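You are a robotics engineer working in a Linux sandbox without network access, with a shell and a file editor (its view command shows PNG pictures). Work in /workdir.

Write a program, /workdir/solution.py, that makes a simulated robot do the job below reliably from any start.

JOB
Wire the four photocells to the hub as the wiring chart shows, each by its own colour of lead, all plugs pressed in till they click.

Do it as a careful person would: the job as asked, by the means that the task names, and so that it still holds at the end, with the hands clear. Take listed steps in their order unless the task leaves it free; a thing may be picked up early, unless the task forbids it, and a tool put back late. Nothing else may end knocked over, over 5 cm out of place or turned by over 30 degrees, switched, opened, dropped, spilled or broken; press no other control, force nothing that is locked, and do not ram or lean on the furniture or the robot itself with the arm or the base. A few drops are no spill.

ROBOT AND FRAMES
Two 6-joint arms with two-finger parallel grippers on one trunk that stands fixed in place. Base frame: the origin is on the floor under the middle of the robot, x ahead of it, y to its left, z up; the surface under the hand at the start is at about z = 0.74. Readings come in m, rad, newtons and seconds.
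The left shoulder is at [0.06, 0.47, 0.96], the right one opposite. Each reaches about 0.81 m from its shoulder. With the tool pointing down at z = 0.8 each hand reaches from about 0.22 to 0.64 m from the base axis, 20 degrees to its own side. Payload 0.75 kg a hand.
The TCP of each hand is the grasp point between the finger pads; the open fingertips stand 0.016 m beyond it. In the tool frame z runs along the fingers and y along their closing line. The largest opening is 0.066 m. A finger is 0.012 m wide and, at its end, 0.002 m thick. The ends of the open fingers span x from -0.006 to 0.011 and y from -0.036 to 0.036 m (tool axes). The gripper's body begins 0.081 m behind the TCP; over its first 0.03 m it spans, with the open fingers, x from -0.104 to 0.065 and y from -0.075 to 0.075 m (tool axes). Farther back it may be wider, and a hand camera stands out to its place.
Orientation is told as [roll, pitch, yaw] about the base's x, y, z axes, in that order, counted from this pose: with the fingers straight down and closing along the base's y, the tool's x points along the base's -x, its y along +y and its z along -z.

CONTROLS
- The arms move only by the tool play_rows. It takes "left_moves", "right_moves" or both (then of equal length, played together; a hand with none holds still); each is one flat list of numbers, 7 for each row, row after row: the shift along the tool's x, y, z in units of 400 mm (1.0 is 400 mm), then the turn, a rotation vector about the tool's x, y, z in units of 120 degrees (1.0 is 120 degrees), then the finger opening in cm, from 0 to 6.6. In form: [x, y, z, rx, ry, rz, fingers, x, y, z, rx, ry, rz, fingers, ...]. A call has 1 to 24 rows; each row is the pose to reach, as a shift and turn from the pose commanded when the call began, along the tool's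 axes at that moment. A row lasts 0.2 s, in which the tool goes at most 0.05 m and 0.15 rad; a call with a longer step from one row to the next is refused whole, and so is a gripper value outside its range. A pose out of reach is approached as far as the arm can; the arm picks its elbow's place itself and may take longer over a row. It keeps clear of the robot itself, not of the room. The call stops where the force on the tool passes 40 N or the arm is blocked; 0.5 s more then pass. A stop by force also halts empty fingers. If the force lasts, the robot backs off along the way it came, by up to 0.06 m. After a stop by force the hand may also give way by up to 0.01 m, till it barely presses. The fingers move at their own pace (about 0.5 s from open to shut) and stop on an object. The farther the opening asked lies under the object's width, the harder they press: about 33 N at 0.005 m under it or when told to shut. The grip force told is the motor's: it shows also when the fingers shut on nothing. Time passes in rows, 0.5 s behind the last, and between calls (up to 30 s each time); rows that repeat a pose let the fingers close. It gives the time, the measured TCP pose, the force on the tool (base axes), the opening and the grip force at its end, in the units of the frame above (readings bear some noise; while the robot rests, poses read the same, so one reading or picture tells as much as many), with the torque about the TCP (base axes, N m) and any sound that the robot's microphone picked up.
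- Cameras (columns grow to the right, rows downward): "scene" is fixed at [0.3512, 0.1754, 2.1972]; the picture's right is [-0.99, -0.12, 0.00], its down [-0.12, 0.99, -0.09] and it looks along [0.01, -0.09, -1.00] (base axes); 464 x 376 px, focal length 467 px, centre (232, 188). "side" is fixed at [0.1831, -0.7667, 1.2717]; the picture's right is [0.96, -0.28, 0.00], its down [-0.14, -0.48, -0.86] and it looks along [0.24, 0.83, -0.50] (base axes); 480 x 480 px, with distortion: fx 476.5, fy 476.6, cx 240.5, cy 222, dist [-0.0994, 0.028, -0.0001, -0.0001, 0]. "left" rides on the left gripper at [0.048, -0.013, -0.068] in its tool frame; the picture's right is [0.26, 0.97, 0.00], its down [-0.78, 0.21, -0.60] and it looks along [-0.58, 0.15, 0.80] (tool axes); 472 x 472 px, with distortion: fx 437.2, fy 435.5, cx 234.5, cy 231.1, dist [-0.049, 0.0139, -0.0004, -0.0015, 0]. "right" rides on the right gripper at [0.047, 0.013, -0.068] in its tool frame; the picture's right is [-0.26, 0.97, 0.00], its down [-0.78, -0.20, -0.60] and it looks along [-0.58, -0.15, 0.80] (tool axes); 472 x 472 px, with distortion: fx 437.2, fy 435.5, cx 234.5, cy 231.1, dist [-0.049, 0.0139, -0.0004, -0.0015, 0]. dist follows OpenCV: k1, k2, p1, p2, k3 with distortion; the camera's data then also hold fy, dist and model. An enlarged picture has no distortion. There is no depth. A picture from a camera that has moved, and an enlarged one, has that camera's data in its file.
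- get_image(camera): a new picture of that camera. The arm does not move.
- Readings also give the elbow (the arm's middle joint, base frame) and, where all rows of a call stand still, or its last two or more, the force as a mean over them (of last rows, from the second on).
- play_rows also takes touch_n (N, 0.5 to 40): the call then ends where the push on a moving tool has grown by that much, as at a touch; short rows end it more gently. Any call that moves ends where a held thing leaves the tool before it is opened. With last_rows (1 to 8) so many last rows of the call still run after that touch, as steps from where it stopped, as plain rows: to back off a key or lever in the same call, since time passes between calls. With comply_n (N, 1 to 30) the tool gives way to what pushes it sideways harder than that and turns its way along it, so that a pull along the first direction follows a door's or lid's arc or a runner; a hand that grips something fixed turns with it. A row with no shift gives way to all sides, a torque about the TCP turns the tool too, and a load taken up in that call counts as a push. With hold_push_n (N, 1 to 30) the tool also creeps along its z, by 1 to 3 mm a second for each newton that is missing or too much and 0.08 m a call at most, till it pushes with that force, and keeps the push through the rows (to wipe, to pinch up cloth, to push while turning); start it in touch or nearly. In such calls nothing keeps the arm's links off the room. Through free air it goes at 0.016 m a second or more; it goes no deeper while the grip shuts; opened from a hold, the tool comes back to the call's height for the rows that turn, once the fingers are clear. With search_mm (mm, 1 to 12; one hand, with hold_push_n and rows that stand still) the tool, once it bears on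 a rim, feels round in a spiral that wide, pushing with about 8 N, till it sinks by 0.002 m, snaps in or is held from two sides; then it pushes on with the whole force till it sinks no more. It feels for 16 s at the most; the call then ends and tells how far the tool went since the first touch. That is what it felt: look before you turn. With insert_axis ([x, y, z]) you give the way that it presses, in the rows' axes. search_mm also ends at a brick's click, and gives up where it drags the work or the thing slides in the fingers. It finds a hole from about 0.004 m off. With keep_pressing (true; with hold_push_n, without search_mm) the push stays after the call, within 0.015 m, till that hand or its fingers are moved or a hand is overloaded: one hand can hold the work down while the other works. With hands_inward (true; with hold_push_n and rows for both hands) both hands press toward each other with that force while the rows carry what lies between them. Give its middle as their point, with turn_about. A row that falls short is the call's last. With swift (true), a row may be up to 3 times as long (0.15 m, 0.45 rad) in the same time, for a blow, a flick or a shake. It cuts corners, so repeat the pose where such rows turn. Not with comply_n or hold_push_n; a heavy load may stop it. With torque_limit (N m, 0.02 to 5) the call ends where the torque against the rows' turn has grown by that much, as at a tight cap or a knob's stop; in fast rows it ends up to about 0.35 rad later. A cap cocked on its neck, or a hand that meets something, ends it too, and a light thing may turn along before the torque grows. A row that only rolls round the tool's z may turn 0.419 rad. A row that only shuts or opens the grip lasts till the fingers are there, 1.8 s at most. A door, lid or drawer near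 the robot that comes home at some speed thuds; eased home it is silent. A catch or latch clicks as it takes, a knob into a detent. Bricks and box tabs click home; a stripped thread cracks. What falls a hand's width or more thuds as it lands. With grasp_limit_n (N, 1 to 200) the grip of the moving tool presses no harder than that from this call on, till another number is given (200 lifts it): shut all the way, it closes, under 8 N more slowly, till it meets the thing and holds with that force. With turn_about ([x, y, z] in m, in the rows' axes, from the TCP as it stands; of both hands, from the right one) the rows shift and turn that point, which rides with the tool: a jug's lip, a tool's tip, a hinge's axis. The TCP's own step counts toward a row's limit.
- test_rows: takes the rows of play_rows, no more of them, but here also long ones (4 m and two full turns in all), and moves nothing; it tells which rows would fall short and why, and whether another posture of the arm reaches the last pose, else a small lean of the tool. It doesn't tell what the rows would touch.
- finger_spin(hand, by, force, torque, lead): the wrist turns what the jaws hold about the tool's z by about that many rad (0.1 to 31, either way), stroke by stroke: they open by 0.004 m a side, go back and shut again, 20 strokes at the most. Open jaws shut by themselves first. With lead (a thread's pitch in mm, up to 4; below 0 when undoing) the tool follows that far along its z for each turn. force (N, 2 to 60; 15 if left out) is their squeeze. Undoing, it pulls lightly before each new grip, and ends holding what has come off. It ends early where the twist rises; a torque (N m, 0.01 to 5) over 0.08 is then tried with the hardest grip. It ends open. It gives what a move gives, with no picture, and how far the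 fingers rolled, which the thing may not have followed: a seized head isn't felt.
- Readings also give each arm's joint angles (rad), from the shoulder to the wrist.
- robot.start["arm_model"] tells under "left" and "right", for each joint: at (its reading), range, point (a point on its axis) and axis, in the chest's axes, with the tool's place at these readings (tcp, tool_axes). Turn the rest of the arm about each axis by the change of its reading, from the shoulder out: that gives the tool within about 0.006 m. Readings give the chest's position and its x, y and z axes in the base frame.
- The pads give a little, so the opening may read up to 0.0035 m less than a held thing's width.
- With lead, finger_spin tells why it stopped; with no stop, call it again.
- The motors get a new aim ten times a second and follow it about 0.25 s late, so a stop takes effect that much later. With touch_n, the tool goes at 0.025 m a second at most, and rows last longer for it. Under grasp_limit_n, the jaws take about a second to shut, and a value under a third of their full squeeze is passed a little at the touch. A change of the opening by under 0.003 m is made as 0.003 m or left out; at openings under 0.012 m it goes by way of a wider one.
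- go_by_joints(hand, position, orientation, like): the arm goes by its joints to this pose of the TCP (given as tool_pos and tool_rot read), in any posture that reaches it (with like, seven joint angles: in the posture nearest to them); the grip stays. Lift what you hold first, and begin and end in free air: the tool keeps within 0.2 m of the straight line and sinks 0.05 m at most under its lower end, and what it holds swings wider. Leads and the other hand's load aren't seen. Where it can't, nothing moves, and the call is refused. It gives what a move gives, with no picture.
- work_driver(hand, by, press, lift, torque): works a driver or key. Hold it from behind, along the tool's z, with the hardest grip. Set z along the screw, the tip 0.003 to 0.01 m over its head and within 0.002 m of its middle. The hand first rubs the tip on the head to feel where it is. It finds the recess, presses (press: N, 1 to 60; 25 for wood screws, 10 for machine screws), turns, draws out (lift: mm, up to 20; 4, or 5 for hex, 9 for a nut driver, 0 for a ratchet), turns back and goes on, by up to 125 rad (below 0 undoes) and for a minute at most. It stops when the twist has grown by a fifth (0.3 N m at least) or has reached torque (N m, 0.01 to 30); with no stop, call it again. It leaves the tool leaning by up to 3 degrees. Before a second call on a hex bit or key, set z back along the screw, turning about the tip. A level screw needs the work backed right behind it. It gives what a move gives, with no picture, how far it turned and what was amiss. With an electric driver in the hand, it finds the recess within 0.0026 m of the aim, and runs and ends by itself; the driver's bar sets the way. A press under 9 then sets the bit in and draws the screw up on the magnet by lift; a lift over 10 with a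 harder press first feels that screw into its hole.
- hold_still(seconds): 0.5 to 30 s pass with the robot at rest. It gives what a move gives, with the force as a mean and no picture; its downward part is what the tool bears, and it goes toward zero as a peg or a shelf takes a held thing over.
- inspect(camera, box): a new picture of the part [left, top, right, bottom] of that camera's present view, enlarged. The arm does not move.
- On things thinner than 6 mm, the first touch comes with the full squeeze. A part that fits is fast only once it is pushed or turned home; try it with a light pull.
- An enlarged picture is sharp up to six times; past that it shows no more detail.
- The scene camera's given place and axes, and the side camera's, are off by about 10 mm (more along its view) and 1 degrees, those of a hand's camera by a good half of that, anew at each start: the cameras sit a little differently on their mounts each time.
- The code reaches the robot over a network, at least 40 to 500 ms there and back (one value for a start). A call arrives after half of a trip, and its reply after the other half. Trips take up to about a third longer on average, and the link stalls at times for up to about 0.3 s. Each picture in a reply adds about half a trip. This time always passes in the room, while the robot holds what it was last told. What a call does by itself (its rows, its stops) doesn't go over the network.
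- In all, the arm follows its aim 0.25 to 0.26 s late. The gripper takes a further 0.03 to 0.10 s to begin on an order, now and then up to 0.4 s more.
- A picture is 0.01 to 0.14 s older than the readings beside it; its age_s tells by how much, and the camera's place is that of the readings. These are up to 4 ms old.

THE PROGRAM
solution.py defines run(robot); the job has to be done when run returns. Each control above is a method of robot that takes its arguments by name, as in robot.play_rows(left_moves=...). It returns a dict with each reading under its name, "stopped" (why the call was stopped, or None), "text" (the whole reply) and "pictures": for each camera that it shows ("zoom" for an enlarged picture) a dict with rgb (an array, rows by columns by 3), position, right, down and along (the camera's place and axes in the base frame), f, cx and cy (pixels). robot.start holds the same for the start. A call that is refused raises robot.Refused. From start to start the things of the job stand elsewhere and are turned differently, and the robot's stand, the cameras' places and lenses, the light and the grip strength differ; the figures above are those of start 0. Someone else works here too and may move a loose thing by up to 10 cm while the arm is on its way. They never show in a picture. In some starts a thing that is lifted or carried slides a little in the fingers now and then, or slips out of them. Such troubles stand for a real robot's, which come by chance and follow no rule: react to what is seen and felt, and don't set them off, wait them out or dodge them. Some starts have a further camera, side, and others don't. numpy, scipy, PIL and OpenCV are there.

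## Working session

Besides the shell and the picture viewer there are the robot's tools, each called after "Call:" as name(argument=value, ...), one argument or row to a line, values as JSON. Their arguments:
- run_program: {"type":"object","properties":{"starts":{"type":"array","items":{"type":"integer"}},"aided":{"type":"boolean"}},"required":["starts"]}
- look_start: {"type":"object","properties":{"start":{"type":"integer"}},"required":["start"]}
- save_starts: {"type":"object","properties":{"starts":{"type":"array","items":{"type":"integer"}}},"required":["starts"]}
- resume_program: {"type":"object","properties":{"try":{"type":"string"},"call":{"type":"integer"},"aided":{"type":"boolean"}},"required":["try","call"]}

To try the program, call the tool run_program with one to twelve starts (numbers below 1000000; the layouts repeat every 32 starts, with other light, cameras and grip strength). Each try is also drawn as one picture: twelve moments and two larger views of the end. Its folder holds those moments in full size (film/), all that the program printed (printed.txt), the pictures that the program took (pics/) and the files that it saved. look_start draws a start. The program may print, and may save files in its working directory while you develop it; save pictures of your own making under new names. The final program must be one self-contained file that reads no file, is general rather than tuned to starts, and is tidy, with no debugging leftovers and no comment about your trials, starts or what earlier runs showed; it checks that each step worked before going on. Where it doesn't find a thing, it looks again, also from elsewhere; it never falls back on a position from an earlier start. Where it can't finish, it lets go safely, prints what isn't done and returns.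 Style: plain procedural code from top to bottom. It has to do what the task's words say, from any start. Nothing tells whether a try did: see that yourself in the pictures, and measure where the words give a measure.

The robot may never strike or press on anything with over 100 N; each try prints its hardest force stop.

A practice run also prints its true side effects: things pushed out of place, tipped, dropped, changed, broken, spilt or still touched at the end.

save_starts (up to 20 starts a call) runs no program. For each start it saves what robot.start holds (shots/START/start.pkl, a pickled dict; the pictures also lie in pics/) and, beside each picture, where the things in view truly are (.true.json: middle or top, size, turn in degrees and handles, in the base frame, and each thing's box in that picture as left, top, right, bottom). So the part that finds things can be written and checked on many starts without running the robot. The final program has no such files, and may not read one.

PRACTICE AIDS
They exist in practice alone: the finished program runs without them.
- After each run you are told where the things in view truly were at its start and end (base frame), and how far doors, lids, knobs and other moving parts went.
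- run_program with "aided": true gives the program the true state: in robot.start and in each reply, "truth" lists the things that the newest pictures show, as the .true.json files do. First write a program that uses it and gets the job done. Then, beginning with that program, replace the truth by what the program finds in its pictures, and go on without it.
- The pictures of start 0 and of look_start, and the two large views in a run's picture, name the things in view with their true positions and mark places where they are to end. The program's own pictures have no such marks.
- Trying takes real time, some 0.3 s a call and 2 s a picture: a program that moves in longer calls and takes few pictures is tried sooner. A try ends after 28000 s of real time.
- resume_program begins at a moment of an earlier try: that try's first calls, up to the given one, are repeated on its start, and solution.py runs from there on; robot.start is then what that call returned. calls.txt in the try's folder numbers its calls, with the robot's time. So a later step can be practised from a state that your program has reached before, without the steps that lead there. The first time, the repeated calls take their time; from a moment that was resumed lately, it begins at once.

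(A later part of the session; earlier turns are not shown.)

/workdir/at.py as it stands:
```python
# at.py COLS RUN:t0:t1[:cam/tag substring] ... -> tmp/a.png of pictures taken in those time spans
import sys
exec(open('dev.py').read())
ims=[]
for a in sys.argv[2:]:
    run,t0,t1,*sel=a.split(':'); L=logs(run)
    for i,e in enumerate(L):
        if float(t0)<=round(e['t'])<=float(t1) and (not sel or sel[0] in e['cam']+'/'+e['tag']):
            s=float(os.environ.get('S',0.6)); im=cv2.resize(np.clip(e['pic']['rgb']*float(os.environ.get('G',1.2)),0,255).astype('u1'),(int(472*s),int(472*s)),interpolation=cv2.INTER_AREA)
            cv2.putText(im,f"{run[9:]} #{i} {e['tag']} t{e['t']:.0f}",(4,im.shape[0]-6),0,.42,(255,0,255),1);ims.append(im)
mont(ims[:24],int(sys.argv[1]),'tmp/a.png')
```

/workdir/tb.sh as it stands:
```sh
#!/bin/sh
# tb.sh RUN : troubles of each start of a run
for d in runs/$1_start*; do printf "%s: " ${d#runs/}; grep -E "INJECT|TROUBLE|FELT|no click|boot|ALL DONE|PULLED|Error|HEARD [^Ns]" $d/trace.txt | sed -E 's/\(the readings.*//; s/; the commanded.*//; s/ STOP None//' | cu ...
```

Call:
run_program(
  starts=[175,177,178,180,181,182,183,185,186,188,189],
)

```text
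start 175: the program ran to its end; ended at 1427 s after 815 calls; force stops 0; side effects: none; picture: runs/059_start175/film.png
truly, at the start (base frame, m): yellow lead middle [0.441, -0.35, 0.743]; yellow plug middle [0.352, -0.258, 0.746], turned -125.0 degrees; yellow plug middle [0.325, -0.297, 0.746], turned -125.0 degrees; green lead middle [0.369, 0.368, 0.743]; green plug middle [0.241, 0.37, 0.746], turned -80.0 degrees; green plug middle [0.249, 0.323, 0.746], turned -80.0 degrees; blue lead middle [0.471, 0.435, 0.743]; blue plug middle [0.347, 0.469, 0.746], turned -94.0 degrees; blue plug middle [0.343, 0.421, 0.746], turned -94.0 degrees; red lead middle [0.429, -0.059, 0.743]; red plug middle [0.299, -0.07, 0.746], turned -64.0 degrees; red plug middle [0.32, -0.113, 0.746], turned -64.0 degrees; wiring chart middle [0.641, 0.047, 0.873], turned -90.0 degrees
truly, at the end (base frame, m): yellow lead middle [0.382, 0.141, 0.858]; yellow plug middle [0.35, 0.073, 0.802], turned 29.0 degrees; yellow plug middle [0.461, 0.24, 0.837], turned 81.0 degrees; green lead middle [0.424, 0.241, 0.841]; green plug middle [0.351, 0.225, 0.802], turned 25.0 degrees; green plug middle [0.462, 0.167, 0.838], turned -91.0 degrees; blue lead middle [0.399, 0.019, 0.827]; blue plug middle [0.35, 0.035, 0.802], turned -132.0 degrees; blue plug middle [0.462, 0.093, 0.837], turned -71.0 degrees; red lead middle [0.401, 0.12, 0.826]; red plug middle [0.462, 0.019, 0.839], turned -100.0 degrees; red plug middle [0.35, 0.149, 0.801], turned -31.0 degrees; short belt module middle [0.275, -0.67, 0.747], turned -91.0 degrees; long belt module middle [0.185, -0.685, 0.747], turned -88.0 degrees; long belt module middle [0.365, -0.685, 0.747], turned -91.0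 degrees; long belt module middle [0.275, -0.785, 0.747], turned -93.0 degrees
Trying again with the yellow lead: the left hand holds the cord instead of the plug.
Trying again with the yellow lead: no yellow plug hangs in view.
All four photocells are wired; each plug clicked home.

start 177: the program ran to its end; ended at 985 s after 566 calls; force stops 0; side effects: none; picture: runs/059_start177/film.png
truly, at the start (base frame, m): yellow lead middle [0.426, -0.234, 0.743]; yellow plug middle [0.3, -0.256, 0.746], turned -69.0 degrees; yellow plug middle [0.317, -0.301, 0.746], turned -69.0 degrees; green lead middle [0.538, 0.487, 0.743]; green plug middle [0.423, 0.43, 0.746], turned -53.0 degrees; green plug middle [0.452, 0.392, 0.746], turned -53.0 degrees; blue lead middle [0.404, 0.568, 0.743]; blue plug middle [0.286, 0.519, 0.746], turned -57.0 degrees; blue plug middle [0.312, 0.479, 0.746], turned -57.0 degrees; red lead middle [0.409, -0.113, 0.743]; red plug middle [0.282, -0.108, 0.746], turned -82.0 degrees; red plug middle [0.289, -0.156, 0.746], turned -82.0 degrees; wiring chart middle [0.677, 0.266, 0.873], turned -80.0 degrees
truly, at the end (base frame, m): yellow lead middle [0.396, 0.186, 0.865]; yellow plug middle [0.4, 0.073, 0.801], turned 71.0 degrees; yellow plug middle [0.512, 0.241, 0.838], turned 82.0 degrees; green lead middle [0.472, 0.184, 0.835]; green plug middle [0.512, 0.167, 0.837], turned -97.0 degrees; green plug middle [0.4, 0.224, 0.802], turned 125.0 degrees; blue lead middle [0.425, 0.107, 0.857]; blue plug middle [0.401, 0.035, 0.802], turned 118.0 degrees; blue plug middle [0.512, 0.093, 0.837], turned -82.0 degrees; red lead middle [0.442, 0.109, 0.826]; red plug middle [0.4, 0.149, 0.802], turned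 142.0 degrees; red plug middle [0.512, 0.019, 0.837], turned 109.0 degrees; short belt module middle [0.325, -0.67, 0.747], turned -91.0 degrees; long belt module middle [0.235, -0.685, 0.747], turned -88.0 degrees; long belt module middle [0.415, -0.685, 0.747], turned -91.0 degrees; long belt module middle [0.325, -0.785, 0.747], turned -93.0 degrees
All four photocells are wired; each plug clicked home.

start 178: the program ran to its end; ended at 1016 s after 660 calls; force stops 0; side effects: none; picture: runs/059_start178/film.png
truly, at the start (base frame, m): yellow lead middle [0.374, -0.47, 0.743]; yellow plug middle [0.276, -0.387, 0.746], turned -119.0 degrees; yellow plug middle [0.252, -0.429, 0.746], turned -119.0 degrees; green lead middle [0.462, 0.179, 0.743]; green plug middle [0.358, 0.248, 0.746], turned -120.0 degrees; green plug middle [0.334, 0.207, 0.746], turned -120.0 degrees; blue lead middle [0.386, 0.287, 0.743]; blue plug middle [0.262, 0.318, 0.746], turned -93.0 degrees; blue plug middle [0.259, 0.27, 0.746], turned -93.0 degrees; red lead middle [0.389, -0.295, 0.743]; red plug middle [0.263, -0.273, 0.746], turned -89.0 degrees; red plug middle [0.264, -0.321, 0.746], turned -89.0 degrees; wiring chart middle [0.646, -0.093, 0.873], turned -86.0 degrees
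truly, at the end (base frame, m): yellow lead middle [0.446, -0.043, 0.867]; yellow plug middle [0.462, 0.09, 0.838], turned -162.0 degrees; yellow plug middle [0.35, -0.077, 0.802], turned -165.0 degrees; green lead middle [0.37, -0.009, 0.837]; green plug middle [0.462, 0.017, 0.837], turned 96.0 degrees; green plug middle [0.35, 0.075, 0.801], turned 108.0 degrees; blue lead middle [0.397, -0.133, 0.826]; blue plug middle [0.35, -0.115, 0.802], turned -123.0 degrees; blue plug middle [0.462, -0.057, 0.837], turned -78.0 degrees; red lead middle [0.46, -0.028, 0.869]; red plug middle [0.462, -0.131, 0.837], turned -34.0 degrees; red plug middle [0.35, -0.002, 0.801], turned 114.0 degrees; long belt module middle [0.365, -0.835, 0.747], turned -91.0 degrees
All four photocells are wired; each plug clicked home.

start 180: the program ran to its end; ended at 923 s after 589 calls; force stops 0; side effects: none; picture: runs/059_start180/film.png
truly, at the start (base frame, m): yellow lead middle [0.375, -0.327, 0.743]; yellow plug middle [0.249, -0.353, 0.746], turned -67.0 degrees; yellow plug middle [0.268, -0.397, 0.746], turned -67.0 degrees; green lead middle [0.454, 0.302, 0.743]; green plug middle [0.333, 0.346, 0.746], turned -99.0 degrees; green plug middle [0.326, 0.298, 0.746], turned -99.0 degrees; blue lead middle [0.455, 0.517, 0.743]; blue plug middle [0.329, 0.496, 0.746], turned -70.0 degrees; blue plug middle [0.345, 0.451, 0.746], turned -70.0 degrees; red lead middle [0.332, -0.153, 0.743]; red plug middle [0.203, -0.136, 0.746], turned -80.0 degrees; red plug middle [0.211, -0.183, 0.746], turned -80.0 degrees; wiring chart middle [0.645, 0.061, 0.873], turned -89.0 degrees
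truly, at the end (base frame, m): yellow lead middle [0.347, 0.087, 0.871]; yellow plug middle [0.351, -0.027, 0.802], turned 60.0 degrees; yellow plug middle [0.462, 0.141, 0.838], turned 66.0 degrees; green lead middle [0.369, 0.044, 0.832]; green plug middle [0.462, 0.067, 0.837], turned 75.0 degrees; green plug middle [0.35, 0.125, 0.801], turned 134.0 degrees; blue lead middle [0.399, -0.081, 0.823]; blue plug middle [0.462, -0.007, 0.838], turned 65.0 degrees; blue plug middle [0.35, -0.065, 0.802], turned 125.0 degrees; red lead middle [0.432, 0.034, 0.847]; red plug middle [0.462, -0.081, 0.838], turned -134.0 degrees; red plug middle [0.35, 0.049, 0.801], turned -67.0 degrees; short belt module middle [0.275, -0.77, 0.747], turned -91.0 degrees; long belt module middle [0.185, -0.785, 0.747], turned -88.0 degrees; long belt module middle [0.365, -0.785, 0.747], turned -91.0 degrees; long belt module middle [0.275, -0.885, 0.747], turned -93.0 degrees
All four photocells are wired; each plug clicked home.

start 181: the program ran to its end; ended at 1128 s after 665 calls; force stops 0; side effects: none; picture: runs/059_start181/film.png
truly, at the start (base frame, m): yellow lead middle [0.5, -0.327, 0.743]; yellow plug middle [0.375, -0.356, 0.746], turned -66.0 degrees; yellow plug middle [0.395, -0.4, 0.746], turned -66.0 degrees; green lead middle [0.54, 0.263, 0.743]; green plug middle [0.413, 0.247, 0.746], turned -72.0 degrees; green plug middle [0.428, 0.201, 0.746], turned -72.0 degrees; blue lead middle [0.472, 0.363, 0.743]; blue plug middle [0.344, 0.367, 0.746], turned -81.0 degrees; blue plug middle [0.352, 0.32, 0.746], turned -81.0 degrees; red lead middle [0.424, -0.296, 0.743]; red plug middle [0.309, -0.292, 0.746], turned -100.0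 degrees; red plug middle [0.3, -0.339, 0.746], turned -100.0 degrees; wiring chart middle [0.7, -0.001, 0.873], turned -88.0 degrees
truly, at the end (base frame, m): yellow lead middle [0.401, 0.013, 0.848]; yellow plug middle [0.401, -0.077, 0.802], turned 104.0 degrees; yellow plug middle [0.511, 0.091, 0.837], turned 64.0 degrees; green lead middle [0.406, 0.025, 0.834]; green plug middle [0.512, 0.017, 0.837], turned 72.0 degrees; green plug middle [0.4, 0.075, 0.801], turned 54.0 degrees; blue lead middle [0.438, -0.123, 0.823]; blue plug middle [0.4, -0.115, 0.802], turned -160.0 degrees; blue plug middle [0.512, -0.057, 0.838], turned -85.0 degrees; red lead middle [0.414, -0.093, 0.835]; red plug middle [0.512, -0.131, 0.837], turned -25.0 degrees; red plug middle [0.399, -0.001, 0.802], turned 85.0 degrees; short belt module middle [0.325, -0.82, 0.747], turned -91.0 degrees; long belt module middle [0.235, -0.835, 0.747], turned -88.0 degrees; long belt module middle [0.415, -0.835, 0.747], turned -91.0 degrees; short belt module middle [0.235, -0.935, 0.747], turned -88.0 degrees
All four photocells are wired; each plug clicked home.

start 182: the program ran to its end; ended at 1123 s after 573 calls; force stops 0; side effects: none; picture: runs/059_start182/film.png
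truly, at the start (base frame, m): yellow lead middle [0.325, -0.369, 0.743]; yellow plug middle [0.2, -0.397, 0.746], turned -67.0 degrees; yellow plug middle [0.219, -0.441, 0.746], turned -67.0 degrees; green lead middle [0.38, 0.275, 0.743]; green plug middle [0.252, 0.27, 0.746], turned -77.0 degrees; green plug middle [0.263, 0.223, 0.746], turned -77.0 degrees; blue lead middle [0.42, 0.452, 0.743]; blue plug middle [0.295, 0.425, 0.746], turned -67.0 degrees; blue plug middle [0.314, 0.381, 0.746], turned -67.0 degrees; red lead middle [0.479, -0.295, 0.743]; red plug middle [0.366, -0.235, 0.746], turned -107.0 degrees; red plug middle [0.352, -0.281, 0.746], turned -107.0 degrees; wiring chart middle [0.634, -0.071, 0.873], turned -94.0 degrees
truly, at the end (base frame, m): yellow lead middle [0.446, -0.041, 0.876]; yellow plug middle [0.462, 0.091, 0.837], turned -149.0 degrees; yellow plug middle [0.351, -0.077, 0.802], turned -164.0 degrees; green lead middle [0.364, -0.007, 0.842]; green plug middle [0.462, 0.017, 0.837], turned 77.0 degrees; green plug middle [0.35, 0.075, 0.802], turned 128.0 degrees; blue lead middle [0.394, -0.131, 0.827]; blue plug middle [0.35, -0.115, 0.801], turned -126.0 degrees; blue plug middle [0.462, -0.057, 0.837], turned -82.0 degrees; red lead middle [0.456, -0.031, 0.863]; red plug middle [0.462, -0.131, 0.838], turned -14.0 degrees; red plug middle [0.35, -0.001, 0.802], turned 96.0 degrees; long belt module middle [0.365, -0.835, 0.747], turned -91.0 degrees
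All four photocells are wired; each plug clicked home.

start 183: the program ran to its end; ended at 963 s after 599 calls; force stops 0; side effects: none; picture: runs/059_start183/film.png
truly, at the start (base frame, m): yellow lead middle [0.481, -0.371, 0.743]; yellow plug middle [0.353, -0.38, 0.746], turned -75.0 degrees; yellow plug middle [0.365, -0.426, 0.746], turned -75.0 degrees; green lead middle [0.423, 0.122, 0.743]; green plug middle [0.304, 0.167, 0.746], turned -103.0 degrees; green plug middle [0.293, 0.12, 0.746], turned -103.0 degrees; blue lead middle [0.417, 0.283, 0.743]; blue plug middle [0.29, 0.302, 0.746], turned -87.0 degrees; blue plug middle [0.292, 0.254, 0.746], turned -87.0 degrees; red lead middle [0.349, -0.273, 0.743]; red plug middle [0.242, -0.203, 0.746], turned -112.0 degrees; red plug middle [0.224, -0.248, 0.746], turned -112.0 degrees; wiring chart middle [0.635, -0.117, 0.873], turned -90.0 degrees
truly, at the end (base frame, m): yellow lead middle [0.35, -0.008, 0.871]; yellow plug middle [0.351, -0.127, 0.801], turned 31.0 degrees; yellow plug middle [0.462, 0.041, 0.838], turned 62.0 degrees; green lead middle [0.371, -0.059, 0.837]; green plug middle [0.35, 0.025, 0.801], turned -129.0 degrees; green plug middle [0.462, -0.033, 0.838], turned -63.0 degrees; blue lead middle [0.395, -0.18, 0.826]; blue plug middle [0.35, -0.165, 0.801], turned -134.0 degrees; blue plug middle [0.462, -0.107, 0.838], turned -88.0 degrees; red lead middle [0.436, -0.112, 0.844]; red plug middle [0.351, -0.051, 0.802], turned 29.0 degrees; red plug middle [0.462, -0.181, 0.838], turned -80.0 degrees; long belt module middle [0.365, -0.885, 0.747], turned -91.0 degrees
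All four photocells are wired; each plug clicked home.

start 185: the program ran to its end; ended at 1522 s after 914 calls; force stops 0; side effects: none; picture: runs/059_start185/film.png
truly, at the start (base frame, m): yellow lead middle [0.371, -0.474, 0.743]; yellow plug middle [0.271, -0.394, 0.746], turned -118.0 degrees; yellow plug middle [0.249, -0.436, 0.746], turned -118.0 degrees; green lead middle [0.515, 0.157, 0.743]; green plug middle [0.402, 0.19, 0.746], turned -112.0 degrees; green plug middle [0.384, 0.145, 0.746], turned -112.0 degrees; blue lead middle [0.366, 0.396, 0.743]; blue plug middle [0.249, 0.345, 0.746], turned -56.0 degrees; blue plug middle [0.276, 0.305, 0.746], turned -56.0 degrees; red lead middle [0.52, -0.253, 0.743]; red plug middle [0.39, -0.267, 0.746], turned -55.0 degrees; red plug middle [0.417, -0.306, 0.746], turned -55.0 degrees; wiring chart middle [0.713, -0.051, 0.873], turned -86.0 degrees
truly, at the end (base frame, m): yellow lead middle [0.405, -0.036, 0.837]; yellow plug middle [0.4, -0.127, 0.801], turned 101.0 degrees; yellow plug middle [0.512, 0.041, 0.837], turned 137.0 degrees; green lead middle [0.47, 0.039, 0.845]; green plug middle [0.4, 0.025, 0.801], turned -179.0 degrees; green plug middle [0.512, -0.033, 0.838], turned 18.0 degrees; blue lead middle [0.453, -0.156, 0.849]; blue plug middle [0.512, -0.107, 0.838], turned 51.0 degrees; blue plug middle [0.4, -0.165, 0.801], turned -29.0 degrees; red lead middle [0.406, -0.152, 0.834]; red plug middle [0.4, -0.051, 0.802], turned 156.0 degrees; red plug middle [0.511, -0.181, 0.838], turned -96.0 degrees; long belt module middle [0.415, -0.885, 0.747], turned -91.0 degrees
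Trying again with the blue lead: no blue plug hangs in view.
Trying again with the blue lead: the blue lead is no longer where it was.
All four photocells are wired; each plug clicked home.

start 186: the program ran to its end; ended at 1031 s after 655 calls; force stops 0; side effects: none; picture: runs/059_start186/film.png
truly, at the start (base frame, m): yellow lead middle [0.52, -0.316, 0.743]; yellow plug middle [0.392, -0.316, 0.746], turned -79.0 degrees; yellow plug middle [0.402, -0.363, 0.746], turned -79.0 degrees; green lead middle [0.528, 0.308, 0.743]; green plug middle [0.42, 0.376, 0.746], turned -111.0 degrees; green plug middle [0.402, 0.331, 0.746], turned -111.0 degrees; blue lead middle [0.49, 0.468, 0.743]; blue plug middle [0.384, 0.539, 0.746], turned -113.0 degrees; blue plug middle [0.365, 0.495, 0.746], turned -113.0 degrees; red lead middle [0.455, -0.13, 0.743]; red plug middle [0.332, -0.171, 0.746], turned -57.0 degrees; red plug middle [0.359, -0.211, 0.746], turned -57.0 degrees
truly, at the end (base frame, m): yellow lead middle [0.501, 0.068, 0.89]; yellow plug middle [0.512, 0.191, 0.838], turned -162.0 degrees; yellow plug middle [0.401, 0.023, 0.801], turned -122.0 degrees; green lead middle [0.479, 0.097, 0.847]; green plug middle [0.512, 0.117, 0.837], turned -101.0 degrees; green plug middle [0.4, 0.174, 0.802], turned -45.0 degrees; blue lead middle [0.443, -0.026, 0.822]; blue plug middle [0.4, -0.015, 0.801], turned -136.0 degrees; blue plug middle [0.512, 0.043, 0.838], turned -76.0 degrees; red lead middle [0.468, 0.091, 0.863]; red plug middle [0.512, -0.03, 0.838], turned -137.0 degrees; red plug middle [0.401, 0.099, 0.801], turned -4.0 degrees; short belt module middle [0.325, -0.72, 0.747], turned -91.0 degrees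; long belt module middle [0.235, -0.735, 0.747], turned -88.0 degrees; long belt module middle [0.415, -0.735, 0.747], turned -91.0 degrees; short belt module middle [0.235, -0.835, 0.747], turned -88.0 degrees
All four photocells are wired; each plug clicked home.

start 188: the program ran to its end; ended at 946 s after 597 calls; force stops 0; side effects: none; picture: runs/059_start188/film.png
truly, at the start (base frame, m): yellow lead middle [0.443, -0.427, 0.743]; yellow plug middle [0.315, -0.429, 0.746], turned -78.0 degrees; yellow plug middle [0.324, -0.476, 0.746], turned -78.0 degrees; green lead middle [0.387, 0.244, 0.743]; green plug middle [0.262, 0.274, 0.746], turned -93.0 degrees; green plug middle [0.26, 0.226, 0.746], turned -93.0 degrees; blue lead middle [0.349, 0.346, 0.743]; blue plug middle [0.24, 0.413, 0.746], turned -111.0 degrees; blue plug middle [0.223, 0.368, 0.746], turned -111.0 degrees; red lead middle [0.335, -0.195, 0.743]; red plug middle [0.204, -0.194, 0.746], turned -54.0 degrees; red plug middle [0.232, -0.233, 0.746], turned -54.0 degrees; wiring chart middle [0.642, 0.073, 0.873], turned -87.0 degrees
truly, at the end (base frame, m): yellow lead middle [0.444, -0.04, 0.878]; yellow plug middle [0.462, 0.091, 0.837], turned -160.0 degrees; yellow plug middle [0.35, -0.077, 0.801], turned 179.0 degrees; green lead middle [0.369, -0.004, 0.836]; green plug middle [0.462, 0.017, 0.838], turned 82.0 degrees; green plug middle [0.35, 0.075, 0.801], turned 127.0 degrees; blue lead middle [0.397, -0.137, 0.831]; blue plug middle [0.462, -0.057, 0.839], turned 66.0 degrees; blue plug middle [0.35, -0.115, 0.803], turned 119.0 degrees; red lead middle [0.391, -0.056, 0.848]; red plug middle [0.35, -0.001, 0.802], turned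 95.0 degrees; red plug middle [0.462, -0.131, 0.838], turned 103.0 degrees; short belt module middle [0.275, -0.82, 0.747], turned -91.0 degrees; long belt module middle [0.365, -0.835, 0.747], turned -91.0 degrees
All four photocells are wired; each plug clicked home.

start 189: the program ran to its end; ended at 947 s after 598 calls; force stops 0; side effects: none; picture: runs/059_start189/film.png
truly, at the start (base frame, m): yellow lead middle [0.356, -0.301, 0.743]; yellow plug middle [0.235, -0.258, 0.746], turned -99.0 degrees; yellow plug middle [0.228, -0.306, 0.746], turned -99.0 degrees; green lead middle [0.505, 0.463, 0.743]; green plug middle [0.378, 0.444, 0.746], turned -71.0 degrees; green plug middle [0.394, 0.398, 0.746], turned -71.0 degrees; blue lead middle [0.325, 0.605, 0.743]; blue plug middle [0.209, 0.549, 0.746], turned -54.0 degrees; blue plug middle [0.238, 0.511, 0.746], turned -54.0 degrees; red lead middle [0.462, -0.13, 0.743]; red plug middle [0.335, -0.126, 0.746], turned -81.0 degrees; red plug middle [0.342, -0.173, 0.746], turned -81.0 degrees; wiring chart middle [0.637, 0.173, 0.873], turned -85.0 degrees
truly, at the end (base frame, m): yellow lead middle [0.357, 0.153, 0.838]; yellow plug middle [0.35, 0.073, 0.801], turned -180.0 degrees; yellow plug middle [0.461, 0.241, 0.838], turned 80.0 degrees; green lead middle [0.425, 0.173, 0.836]; green plug middle [0.462, 0.167, 0.838], turned -87.0 degrees; green plug middle [0.35, 0.225, 0.801], turned 50.0 degrees; blue lead middle [0.395, 0.014, 0.832]; blue plug middle [0.462, 0.093, 0.837], turned 84.0 degrees; blue plug middle [0.351, 0.035, 0.802], turned 101.0 degrees; red lead middle [0.402, 0.118, 0.82]; red plug middle [0.35, 0.149, 0.803], turned 64.0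 degrees; red plug middle [0.462, 0.019, 0.837], turned 120.0 degrees; short belt module middle [0.275, -0.67, 0.747], turned -91.0 degrees; long belt module middle [0.185, -0.685, 0.747], turned -88.0 degrees; long belt module middle [0.365, -0.685, 0.747], turned -91.0 degrees; long belt module middle [0.275, -0.785, 0.747], turned -93.0 degrees
All four photocells are wired; each plug clicked home.
```

```bash
cd /workdir && export PYTHONPATH=$PYTHONPATH:.; ./tb.sh 059; for s in 175 185; do echo == $s; grep -E "STEP|TROUBLE|CLICK|lay|pick l|pick r|hold|drop" runs/059_start$s/trace.txt | grep -B7 -A9 TROUBLE | cut -c1-130; done
```

```text
059_start175: 949 TROUBLE the left hand holds the cord instead of the plug|971 TROUBLE no yellow plug hangs in view|1086 HEARD pop|1427 ALL DONE|
059_start177: 984 ALL DONE|
059_start178: 682 no click [ 0.7423  5.0373 -0.8589]|907 no click [ 0.2299  0.4883 -8.524 ]|1016 ALL DONE|
059_start180: 923 ALL DONE|
059_start181: 533 no click [ 0.7023 -2.8291 -8.0721]|1076 no click [ -4.9773   5.5698 -19.1841]|1127 ALL DONE|
059_start182: 1122 ALL DONE|
059_start183: 963 ALL DONE|
059_start185: 250 TROUBLE no blue plug hangs in view|313 TROUBLE the blue lead is no longer where it was|405 HEARD pop|1114 no click [ 0.8662  0.8148 -6.7419]|1522 ALL DONE|
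059_start186: 408 no click [ 1.5868  4.2125 -0.7446]|424 no click [ 0.7689  1.7464 -1.3558]|441 no click [ 3.449   3.7808 -1.1621]|457 no click [-2.2625 -0.7588 -0.869 ]|474 no click [ 0.1138  3.7105 -0.4558]|1031 ALL DONE|
059_start188: 946 ALL DONE|
059_start189: 608 no click [ 1.9849  2.4487 -0.3347]|947 ALL DONE|
== 175
830 STEP yellow ['left'] {'left': None, 'right': 'neck'} ['LANE', 'port 5']
864 drop neck [-0.0102 -0.0423  0.3672]
868 STEP yellow ['left'] {'left': 'plug', 'right': 'neck'} ['LANE', 'port 5']
868 hold 0.008 0.678
897 CLICK LANE [0. 0.] 0
908 STEP yellow ['left'] {'left': None, 'right': 'neck'} ['port 5']
946 drop neck [ 0.0013 -0.0038  0.0665]
949 TROUBLE the left hand holds the cord instead of the plug
950 STEP yellow ['left'] {'left': 'cord', 'right': 'neck'} ['port 5']
953 STEP yellow ['left'] {'left': None, 'right': 'neck'} ['port 5']
971 TROUBLE no yellow plug hangs in view
979 STEP yellow ['left'] {'left': None, 'right': 'cord'} ['port 5']
995 lay [0.2656 0.1585 0.7463] [0. 1. 0.]
1018 STEP yellow ['left'] {'left': None, 'right': None} ['port 5']
1088 STEP yellow ['left'] {'left': 'plug', 'right': None} ['LANE', 'port 5']
1255 drop plug [-0.0396  0.0036  0.3688]
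1261 STEP yellow ['left'] {'left': 'plug', 'right': 'neck'} ['LANE', 'port 5']
1283 hold 0.006 0.834
1308 CLICK LANE [0. 0.] 0
1318 STEP yellow ['left'] {'left': None, 'right': 'neck'} ['port 5']
== 185
110 pick left neck [0.3302 0.3409 0.7425] [-0.8336 -0.5524 -0.    ] 2.0
140 STEP blue ['right'] {'left': 'neck', 'right': None} ['PUSHER', 'port 6']
167 drop neck [-0.0166  0.0374  0.3701]
172 STEP blue ['right'] {'left': 'neck', 'right': 'plug'} ['PUSHER', 'port 6']
172 hold 0.008 0.713
196 CLICK PUSHER [0. 0.] 0
207 STEP blue ['right'] {'left': 'neck', 'right': None} ['port 6']
250 TROUBLE no blue plug hangs in view
258 STEP blue ['right'] {'left': 'cord', 'right': None} ['port 6']
274 lay [ 0.3072 -0.1503  0.7463] [-0. -1.  0.]
298 STEP blue ['right'] {'left': None, 'right': None} ['port 6']
298 pick left neck [ 0.3099 -0.0894  0.7425] [ 0.7614 -0.6482  0.    ] 1.408
313 TROUBLE the blue lead is no longer where it was
336 STEP blue ['right'] {'left': None, 'right': None} ['port 6']
408 STEP blue ['right'] {'left': None, 'right': 'plug'} ['PUSHER', 'port 6']
537 drop plug [-0.0289 -0.0233  0.3643]
543 STEP blue ['right'] {'left': 'neck', 'right': 'plug'} ['PUSHER', 'port 6']
563 hold 0.01 1
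595 CLICK PUSHER [0. 0.] 0
605 STEP blue ['right'] {'left': 'neck', 'right': None} ['port 6']
638 drop neck [0.0014 0.0075 0.0765]
642 STEP blue ['right'] {'left': 'neck', 'right': 'plug'} ['port 6']
```

View /workdir/runs/059_start185/film.png

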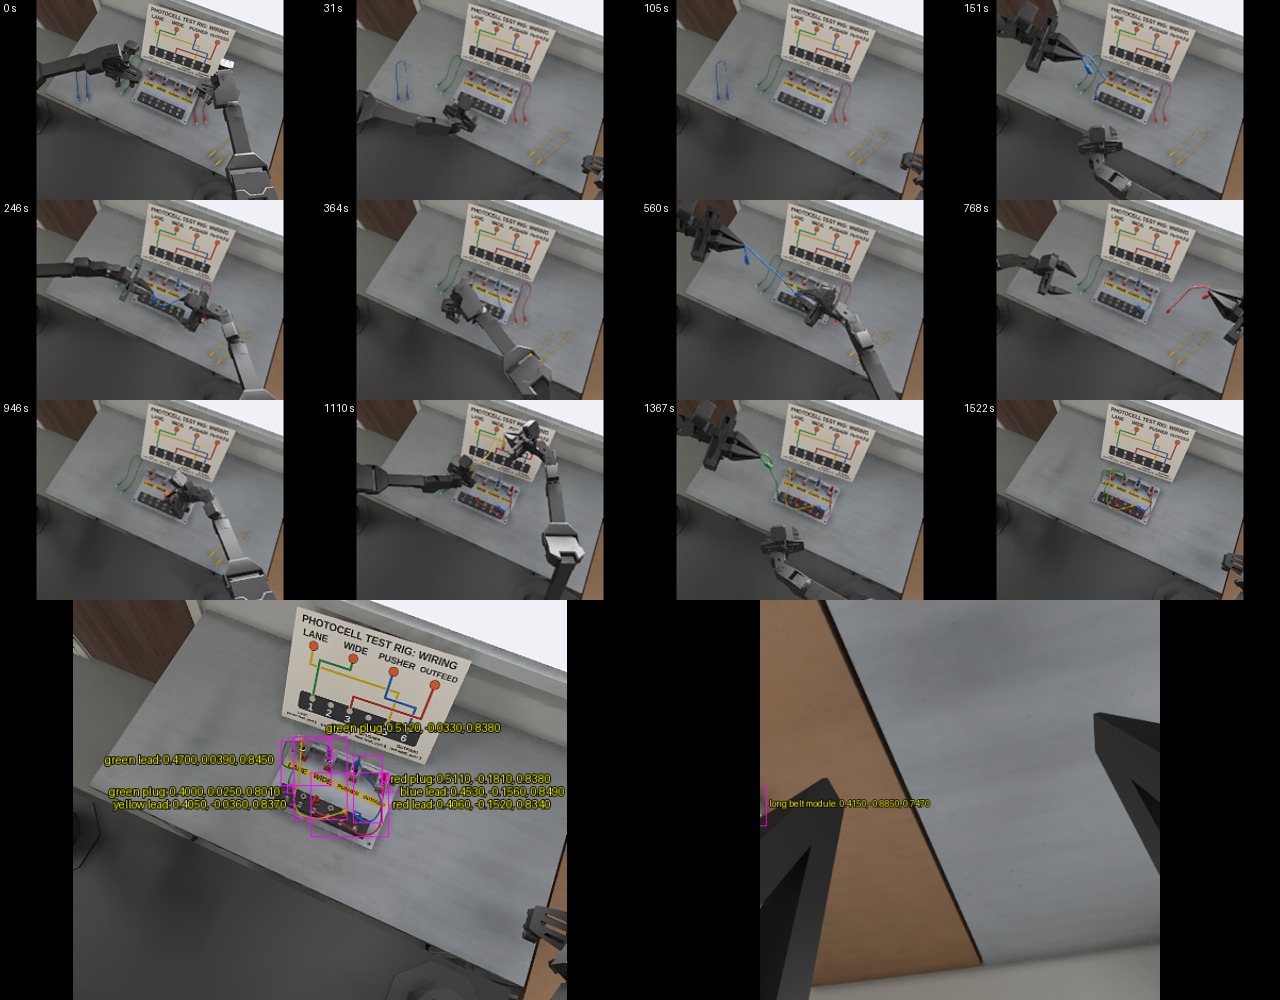

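```bash
cd /workdir && export PYTHONPATH=$PYTHONPATH:. && awk '$1>=380 && $1<=495' runs/059_start186/trace.txt | grep -v " grip " | cut -c1-150; echo; awk '$1>=1050 && $1<=1110' runs/059_start181/trace.txt | grep -v " grip "| cut -c1-150; S=0.55 python at.py 6 059_start186:385:495 059_start181:1055:1100
```

```text
382 hanging [ 0.298  -0.0157  0.9653] [ 0.0555  0.0221 -0.9982] 1.0 0.977
383 hanging [ 0.2977 -0.0158  0.9654] [ 0.0424  0.0228 -0.9988] 1.0 0.977
383 drop neck [0.0021 0.0372 0.3687]
386 gap 0.199
387 STEP blue ['left', 'right'] {'left': 'neck', 'right': 'plug'} ['PUSHER', 'port 6']
387 held [ 5.5665  2.4359 13.9008] [ 0.775  -0.0081  0.6318] tip moved [-1.5149  2.2336  1.9547] 0.95
387 hold 0.006 0.431
387 plug in right PUSHER 25.0 0.431
393 held [ 5.9728  2.5437 13.1158] [ 0.7796 -0.002   0.6262] tip moved [ 0.5212  0.2611 -0.9258] 0.965
398 tip error [-0.6372  1.2635  4.9272]
399 tip error [ 1.7915 -0.502   3.8541] [0.7, 1.8, 3.0]
400 tip error [ 0.6515 -0.0209 -1.233 ] [-4.8, -9.2, 3.5]
403   press 4 [0.7 1.8 0.1] [-1.2, -2.8, 7.6] None
406   press 8 [0.9 1.2 0.2] [3.8, 4.8, 12.4] None
408 held [ 5.8873  2.625  13.1837] [0.7734 0.0051 0.6339] tip moved [-0.242   0.2569  0.2604] 0.945
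408 no click [ 1.5868  4.2125 -0.7446]
410 held [ 5.8166  2.5262 13.3249] [0.7667 0.0001 0.642 ] tip moved [-0.2379 -0.2232  0.3434] 0.946
414 tip error [ 0.8074 -1.7584  2.7116]
416 tip error [-0.4809  0.0454  2.9747] [-1.5, -2.4, 0.7]
417 tip error [-0.3642  0.702  -1.0812] [-5.1, -9.1, 3.4]
420   press 4 [ 1.   0.5 -0.3] [-1.7, -2.5, 7.2] None
422   press 8 [ 1.   0.6 -0.2] [1.2, 0.6, 12.5] None
424 held [ 5.7654  2.4734 13.3611] [0.7719 0.0013 0.6358] tip moved [ 0.0777 -0.0225 -0.119 ] 0.896
424 no click [ 0.7689  1.7464 -1.3558]
426 held [ 6.1118  2.514  13.3415] [0.8018 0.0025 0.5976] tip moved [ 1.0954  0.0706 -0.9755] 0.935
431 tip error [ 0.7645 -0.7931  2.9709]
432 tip error [-0.4318 -0.0701  2.9263] [-0.7, -2.3, 1.0]
433 tip error [-0.0029 -0.2867 -1.3992] [-4.1, -7.9, 4.1]
436   press 4 [1.3 1.7 0. ] [-1.0, -2.4, 6.7] None
439   press 8 [1.4 1.6 0.1] [0.5, -0.5, 13.4] None
441 held [ 6.0907  2.5417 13.3599] [0.8003 0.0014 0.5996] tip moved [-0.0597 -0.0004  0.0702] 0.901
441 no click [ 3.449   3.7808 -1.1621]
443 held [ 6.8606  2.8611 11.3807] [ 0.7887 -0.0028  0.6147] tip moved [ 0.4814  0.2157 -1.6018] 0.823
447 tip error [-1.6617  1.2961  3.0606]
448 tip error [ 1.6171 -0.9729  3.304 ] [2.1, 1.9, 1.4]
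450 tip error [ 0.3532 -0.6287 -0.8691] [-3.3, -6.0, 4.2]
453   press 4 [-0.   0.1  0.1] [-0.5, -3.0, 8.3] None
456   press 8 [-0.  -0.   0.2] [4.8, 4.4, 12.6] None
457 held [ 6.8038  2.7997 11.5606] [ 0.7934 -0.0057  0.6086] tip moved [ 0.0607 -0.134   0.0274] 0.86
457 no click [-2.2625 -0.7588 -0.869 ]
460 held [ 6.2166  2.4915 13.4044] [0.8355 0.0096 0.5493] tip moved [0.4656 0.0732 0.3616] 0.917
464 tip error [-2.8828  0.9869  0.2491]
465 tip error [ 1.4192 -0.108   2.6109] [-0.2, 0.3, -0.3]
467 tip error [0.5099 0.6836 3.8494] [-2.0, -3.4, 2.3]
470   press 4 [-0.7 -1.  -5. ] [0.9, -0.1, 3.8] None
472   press 8 [-0.6 -0.8 -4.8] [-0.4, -1.7, 10.3] None
474 held [ 6.0649  2.5122 13.3045] [0.8075 0.0028 0.5898] tip moved [-0.8524 -0.1479  0.9125] 0.914
474 no click [ 0.1138  3.7105 -0.4558]
476 held [ 6.3198  2.6115 12.6874] [ 0.8008 -0.001   0.5989] tip moved [ 0.0867  0.0044 -0.3895] 0.946
481 tip error [ 0.0689 -1.8375  2.1523]
482 tip error [-0.8542 -0.6813  1.5174] [-5.7, -7.6, 2.8]
483 tip error [ 0.914   0.1103 -1.125 ] [-6.1, -8.6, 3.2]
486   press 4 [ 2.4 -1.6 -3. ] [-4.6, -6.9, 8.5] None
489   press 8 [ 2.7 -1.9 -3.7] [-0.7, -1.0, 11.1] None
492   press 11 [ 2.8 -2.2 -4.2] [0.1, -1.1, 13.0] None
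494   press 14 [ 2.9 -2.4 -4.7] [-1.1, -3.7, 15.6] None

1051   press 4 [-1.5  1.3 -5.4] [-2.5, 6.3, 3.3] None
1054   press 8 [-1.3  1.  -5.5] [2.3, -2.3, 9.5] None
1057   press 11 [-1.4  1.1 -5.6] [-0.4, 3.8, 12.4] None
1060   press 14 [-1.6  0.9 -5.5] [1.4, -1.4, 17.1] None
1063   press 17 [-1.8  1.  -5.5] [-3.4, 6.4, 18.6] None
1066   press 20 [-1.9  1.2 -5.7] [0.6, -3.6, 21.9] None
1069   press 22 [-1.7  1.  -5.8] [-0.3, 1.0, 26.3] None
1072   press 24 [-1.7  1.  -5.9] [-1.3, 2.1, 27.0] None
1074   press 26 [-1.8  1.7 -6.6] [-2.8, 4.1, 29.6] None
1076 held [-0.6018 -1.2953 10.8591] [ 0.585  -0.0128  0.8109] tip moved [ 1.4003 -0.8631 -5.9631] 0.419
1076 no click [ -4.9773   5.5698 -19.1841]
1079 held [ 0.087  -0.1717  9.2521] [0.8754 0.0067 0.4833] tip moved [  9.3494   0.7477 -15.7607] 0.873
1085 tip error [-0.1615  0.0381  4.8663]
1087 tip error [-0.2059 -0.3505  1.9385] [-3.5, 7.3, 4.7]
1088 tip error [ 0.8241 -0.7636 -1.3604] [-4.1, 7.2, 5.4]
1091   press 4 [-0.1 -0.1 -3.1] [-2.5, 4.6, 7.7] None
1094   press 8 [-0.  -0.1 -4.6] [-1.1, 2.4, 9.1] None
1097   press 11 [-0.3 -0.3 -5.4] [-0.7, 2.1, 13.9] None
1100   press 14 [-0.5 -0.2 -6.7] [1.9, -3.6, 13.3] None
1103 HEARD snap STOP None
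1103   press 17 [-0.5 -0.1 -8.6] [2.0, -0.8, 16.5] snap
1104 CLICK port 5 [0. 0.] 0
```

View /workdir/tmp/a.png

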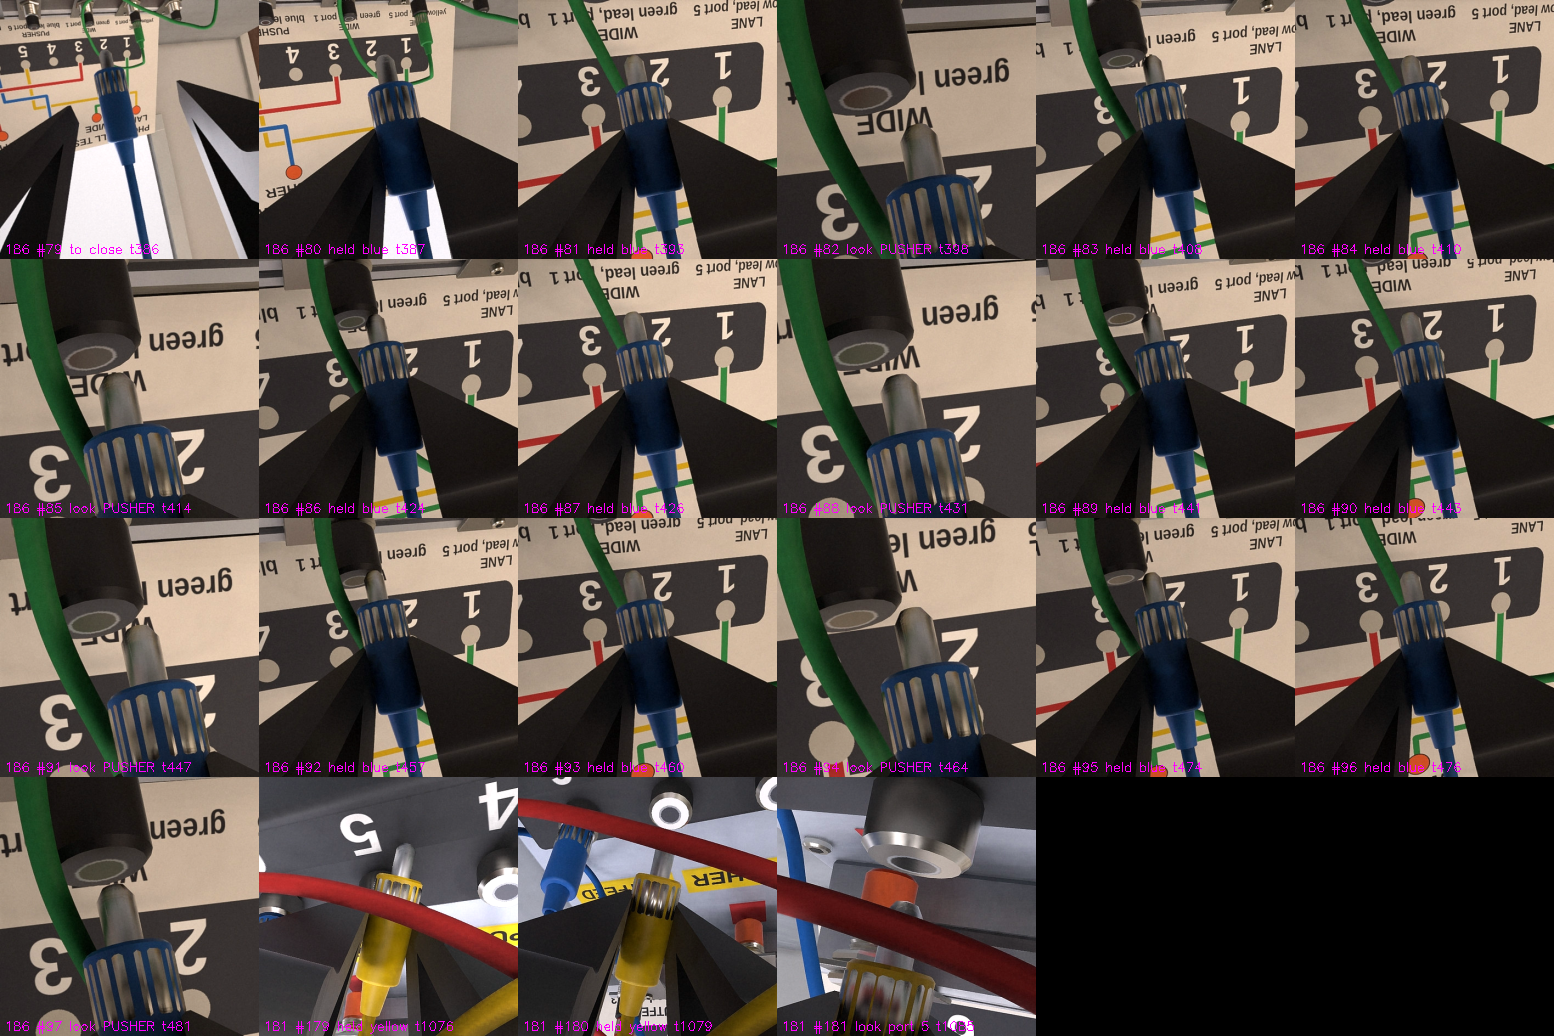

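```bash
cd /workdir && python - <<'E'
import glob,re,numpy as np
for d in sorted(glob.glob('runs/05[789]_start*')):
    L=open(d+'/trace.txt').read().split('\n'); ys={'left':[],'right':[]}; ends={'left':[],'right':[]}; h=None
    for i,l in enumerate(L):
        if ' plug in ' in l:
            h=l.split()[3]; head=np.radians(float(l.split()[-2]))
            m=[x for x in L[i:] if ' held ' in x][0]; ys[h].append(float(re.search(r'\[(.*?)\]',m)[1].split()[1]))
        if ' CLICK ' in l:
            te=[x for x in L[:i] if 'tip error' in x][-1]; pr=[x for x in L[:i] if ' press ' in x][-1]
            e=np.array(re.search(r'\[(.*?)\]',te)[1].split(),float)+np.array(re.search(r'\[(.*?)\]',pr)[1].split(),float)
            off=np.array(re.search(r'\[(.*?)\]',l)[1].split(),float)*1e3
            c,s=np.cos(head),np.sin(head); ends[h].append(np.array([c*e[0]+s*e[1],-s*e[0]+c*e[1]])+off)
    print(d[14:],*[f"{h[0]} y{np.mean(ys[h]):5.1f} side "+' '.join(f'{e[1]:.1f}' for e in ends[h]).ljust(32) for h in ys if ys[h]])
E
head -8 runs/059_start186/trace.txt
```

```text
164 l y  0.5 side 1.0 0.7 0.2 -0.1                 r y -0.0 side 0.1 0.3 0.0 0.5                 
166 l y  0.1 side 0.7 1.1 1.0 1.5                  r y -0.0 side -0.2 -0.0 -0.9 -0.5             
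170 l y -0.5 side -0.4                             r y  0.4 side 0.2 -0.4 0.3 0.2 -0.6 -0.6 0.1 0.4
171 l y -0.2 side -0.3 0.0 1.1 0.4                 r y  0.3 side -0.1 -0.4 -0.2 -0.3             
176 l y -0.2 side 0.7 0.3 0.3 -0.5 0.1 -0.3        r y -0.2 side -0.2 -0.1                       
179 l y -0.2 side 0.1 -0.9 0.3 -0.4 -0.2 -0.4      r y  0.1 side 1.1 0.8                         
184 l y -0.4 side 0.9 0.5 0.6 1.0 0.1 0.8          r y  0.4 side -0.2 -1.2                       
187 l y  0.3 side 0.1 0.3                          r y -0.2 side -0.2 0.5 -0.2 0.7 -0.7 0.7      
190 l y  0.2 side 0.1 -0.1 0.3 0.2 0.0 -0.2        r y  1.3 side -0.9 -1.3                       
191 l y  0.2 side 0.1 0.4                          r y -0.3 side 0.2 0.3 -0.2 0.7 0.0 -0.6       
160 l y  0.2 side 0.4 0.9 1.0 -0.2 0.7 0.3         r y -0.0 side 0.1 0.3                         
161 l y  0.5 side 0.9 1.6 -0.1 1.0                 r y -0.0 side 0.2 0.3 -0.1 0.2                
162 l y  0.4 side 0.8 -0.4 0.6 -0.5 -0.3 -0.6      r y -0.2 side -1.0 -0.4                       
163 l y  0.0 side -0.0 0.1                         r y  0.1 side 0.3 0.5 -0.0 0.1 -0.0 -0.1      
165 l y -0.1 side 0.5 0.0 0.3 0.1                  r y  0.1 side 0.2 -0.6 -0.1 -0.4              
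167 l y -0.8 side -0.0 -0.1 0.2 1.0                r y -0.2 side -0.2 0.1 -0.2 0.2               
168 l y -0.1 side 0.3 0.4                          r y  0.5 side -0.4 -0.0 -0.2 -0.2 -0.0 -0.3   
169 l y -0.1 side 0.1 1.0 0.5 0.3                  r y  0.8 side 0.1 -0.1 -0.3 -0.2              
172 l y  0.1 side -0.0 0.2                         r y -0.0 side -0.2 0.3 -0.3 -0.4 -0.3 0.9     
173 l y  0.2 side -0.0 -0.4                        r y -0.0 side -0.2 -0.2 -0.2 0.6 -0.1 0.1     
174 l y -0.1 side 0.0 0.0 0.1 0.0 -0.3 0.1         r y -0.2 side -0.6 0.4                        
175 l y -0.4 side 0.4 -0.1 0.1 -0.1 0.6 0.7 -0.0   r y -0.5 side 0.8 0.6                         
177 l y -0.3 side -0.4 1.1 -0.4 -0.3 -0.1 -0.1 0.9 -0.4
178 l y -0.5 side 0.6 0.6                          r y  0.0 side -0.3 -0.2 -0.3 -0.4 -0.2 -1.0   
180 l y -0.2 side -0.2 -0.2 0.2 -0.2               r y  0.4 side 0.3 0.5 0.1 1.2                 
181 l y -0.5 side 0.2 -0.6                         r y -0.0 side 0.7 0.1 0.5 -0.5 -0.4 -0.2      
182 l y  0.2 side 0.4 0.9                          r y  0.2 side -0.0 -0.1 -0.4 -0.0 -0.1 -0.0   
183 l y -0.3 side 0.4 0.6                          r y  0.7 side 0.0 -1.0 0.3 -1.1 0.2 -1.3      
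185 l y -0.6 side 0.6 1.2                          r y -0.0 side -0.4 0.0 0.1 -0.3 0.2 0.2 0.4   
186 l y -0.4 side 0.2 0.0 0.2 0.6 0.1 0.5          r y  2.6 side -6.1 -1.4                       
188 l y -0.4 side -0.6 0.6                         r y  0.4 side -0.4 -0.8 -0.4 -0.6 -0.4 -0.2   
189 l y -0.0 side 0.4 0.4 -0.1 1.0 0.3 0.7         r y -0.4 side 1.7 0.8                         
7 rig scene [0.4121 0.0739 0.7462] 0.683
66 scene [-0.0006 -0.0131 -0.0075] 0.743
75 rig [0.4119 0.0852 0.7477] 0.014 sightings 12
75 left [-0.35  0.12 -0.07 -1.09 -1.94  2.75] [ 0.0403 -0.0088 -0.0655]
75 right [-1.16  0.51 -1.13  2.69 -2.66  1.51] [ 0.0559  0.0171 -0.0725]
75 STEP green ['left'] {'left': None, 'right': None} ['WIDE', 'port 1']
75 pick left plug [0.4283 0.3809 0.7463] [-0.9397  0.342   0.    ] 1.9
108 pick left plug [0.4284 0.3803 0.7463] [-0.9397  0.342   0.    ] 1.847
```

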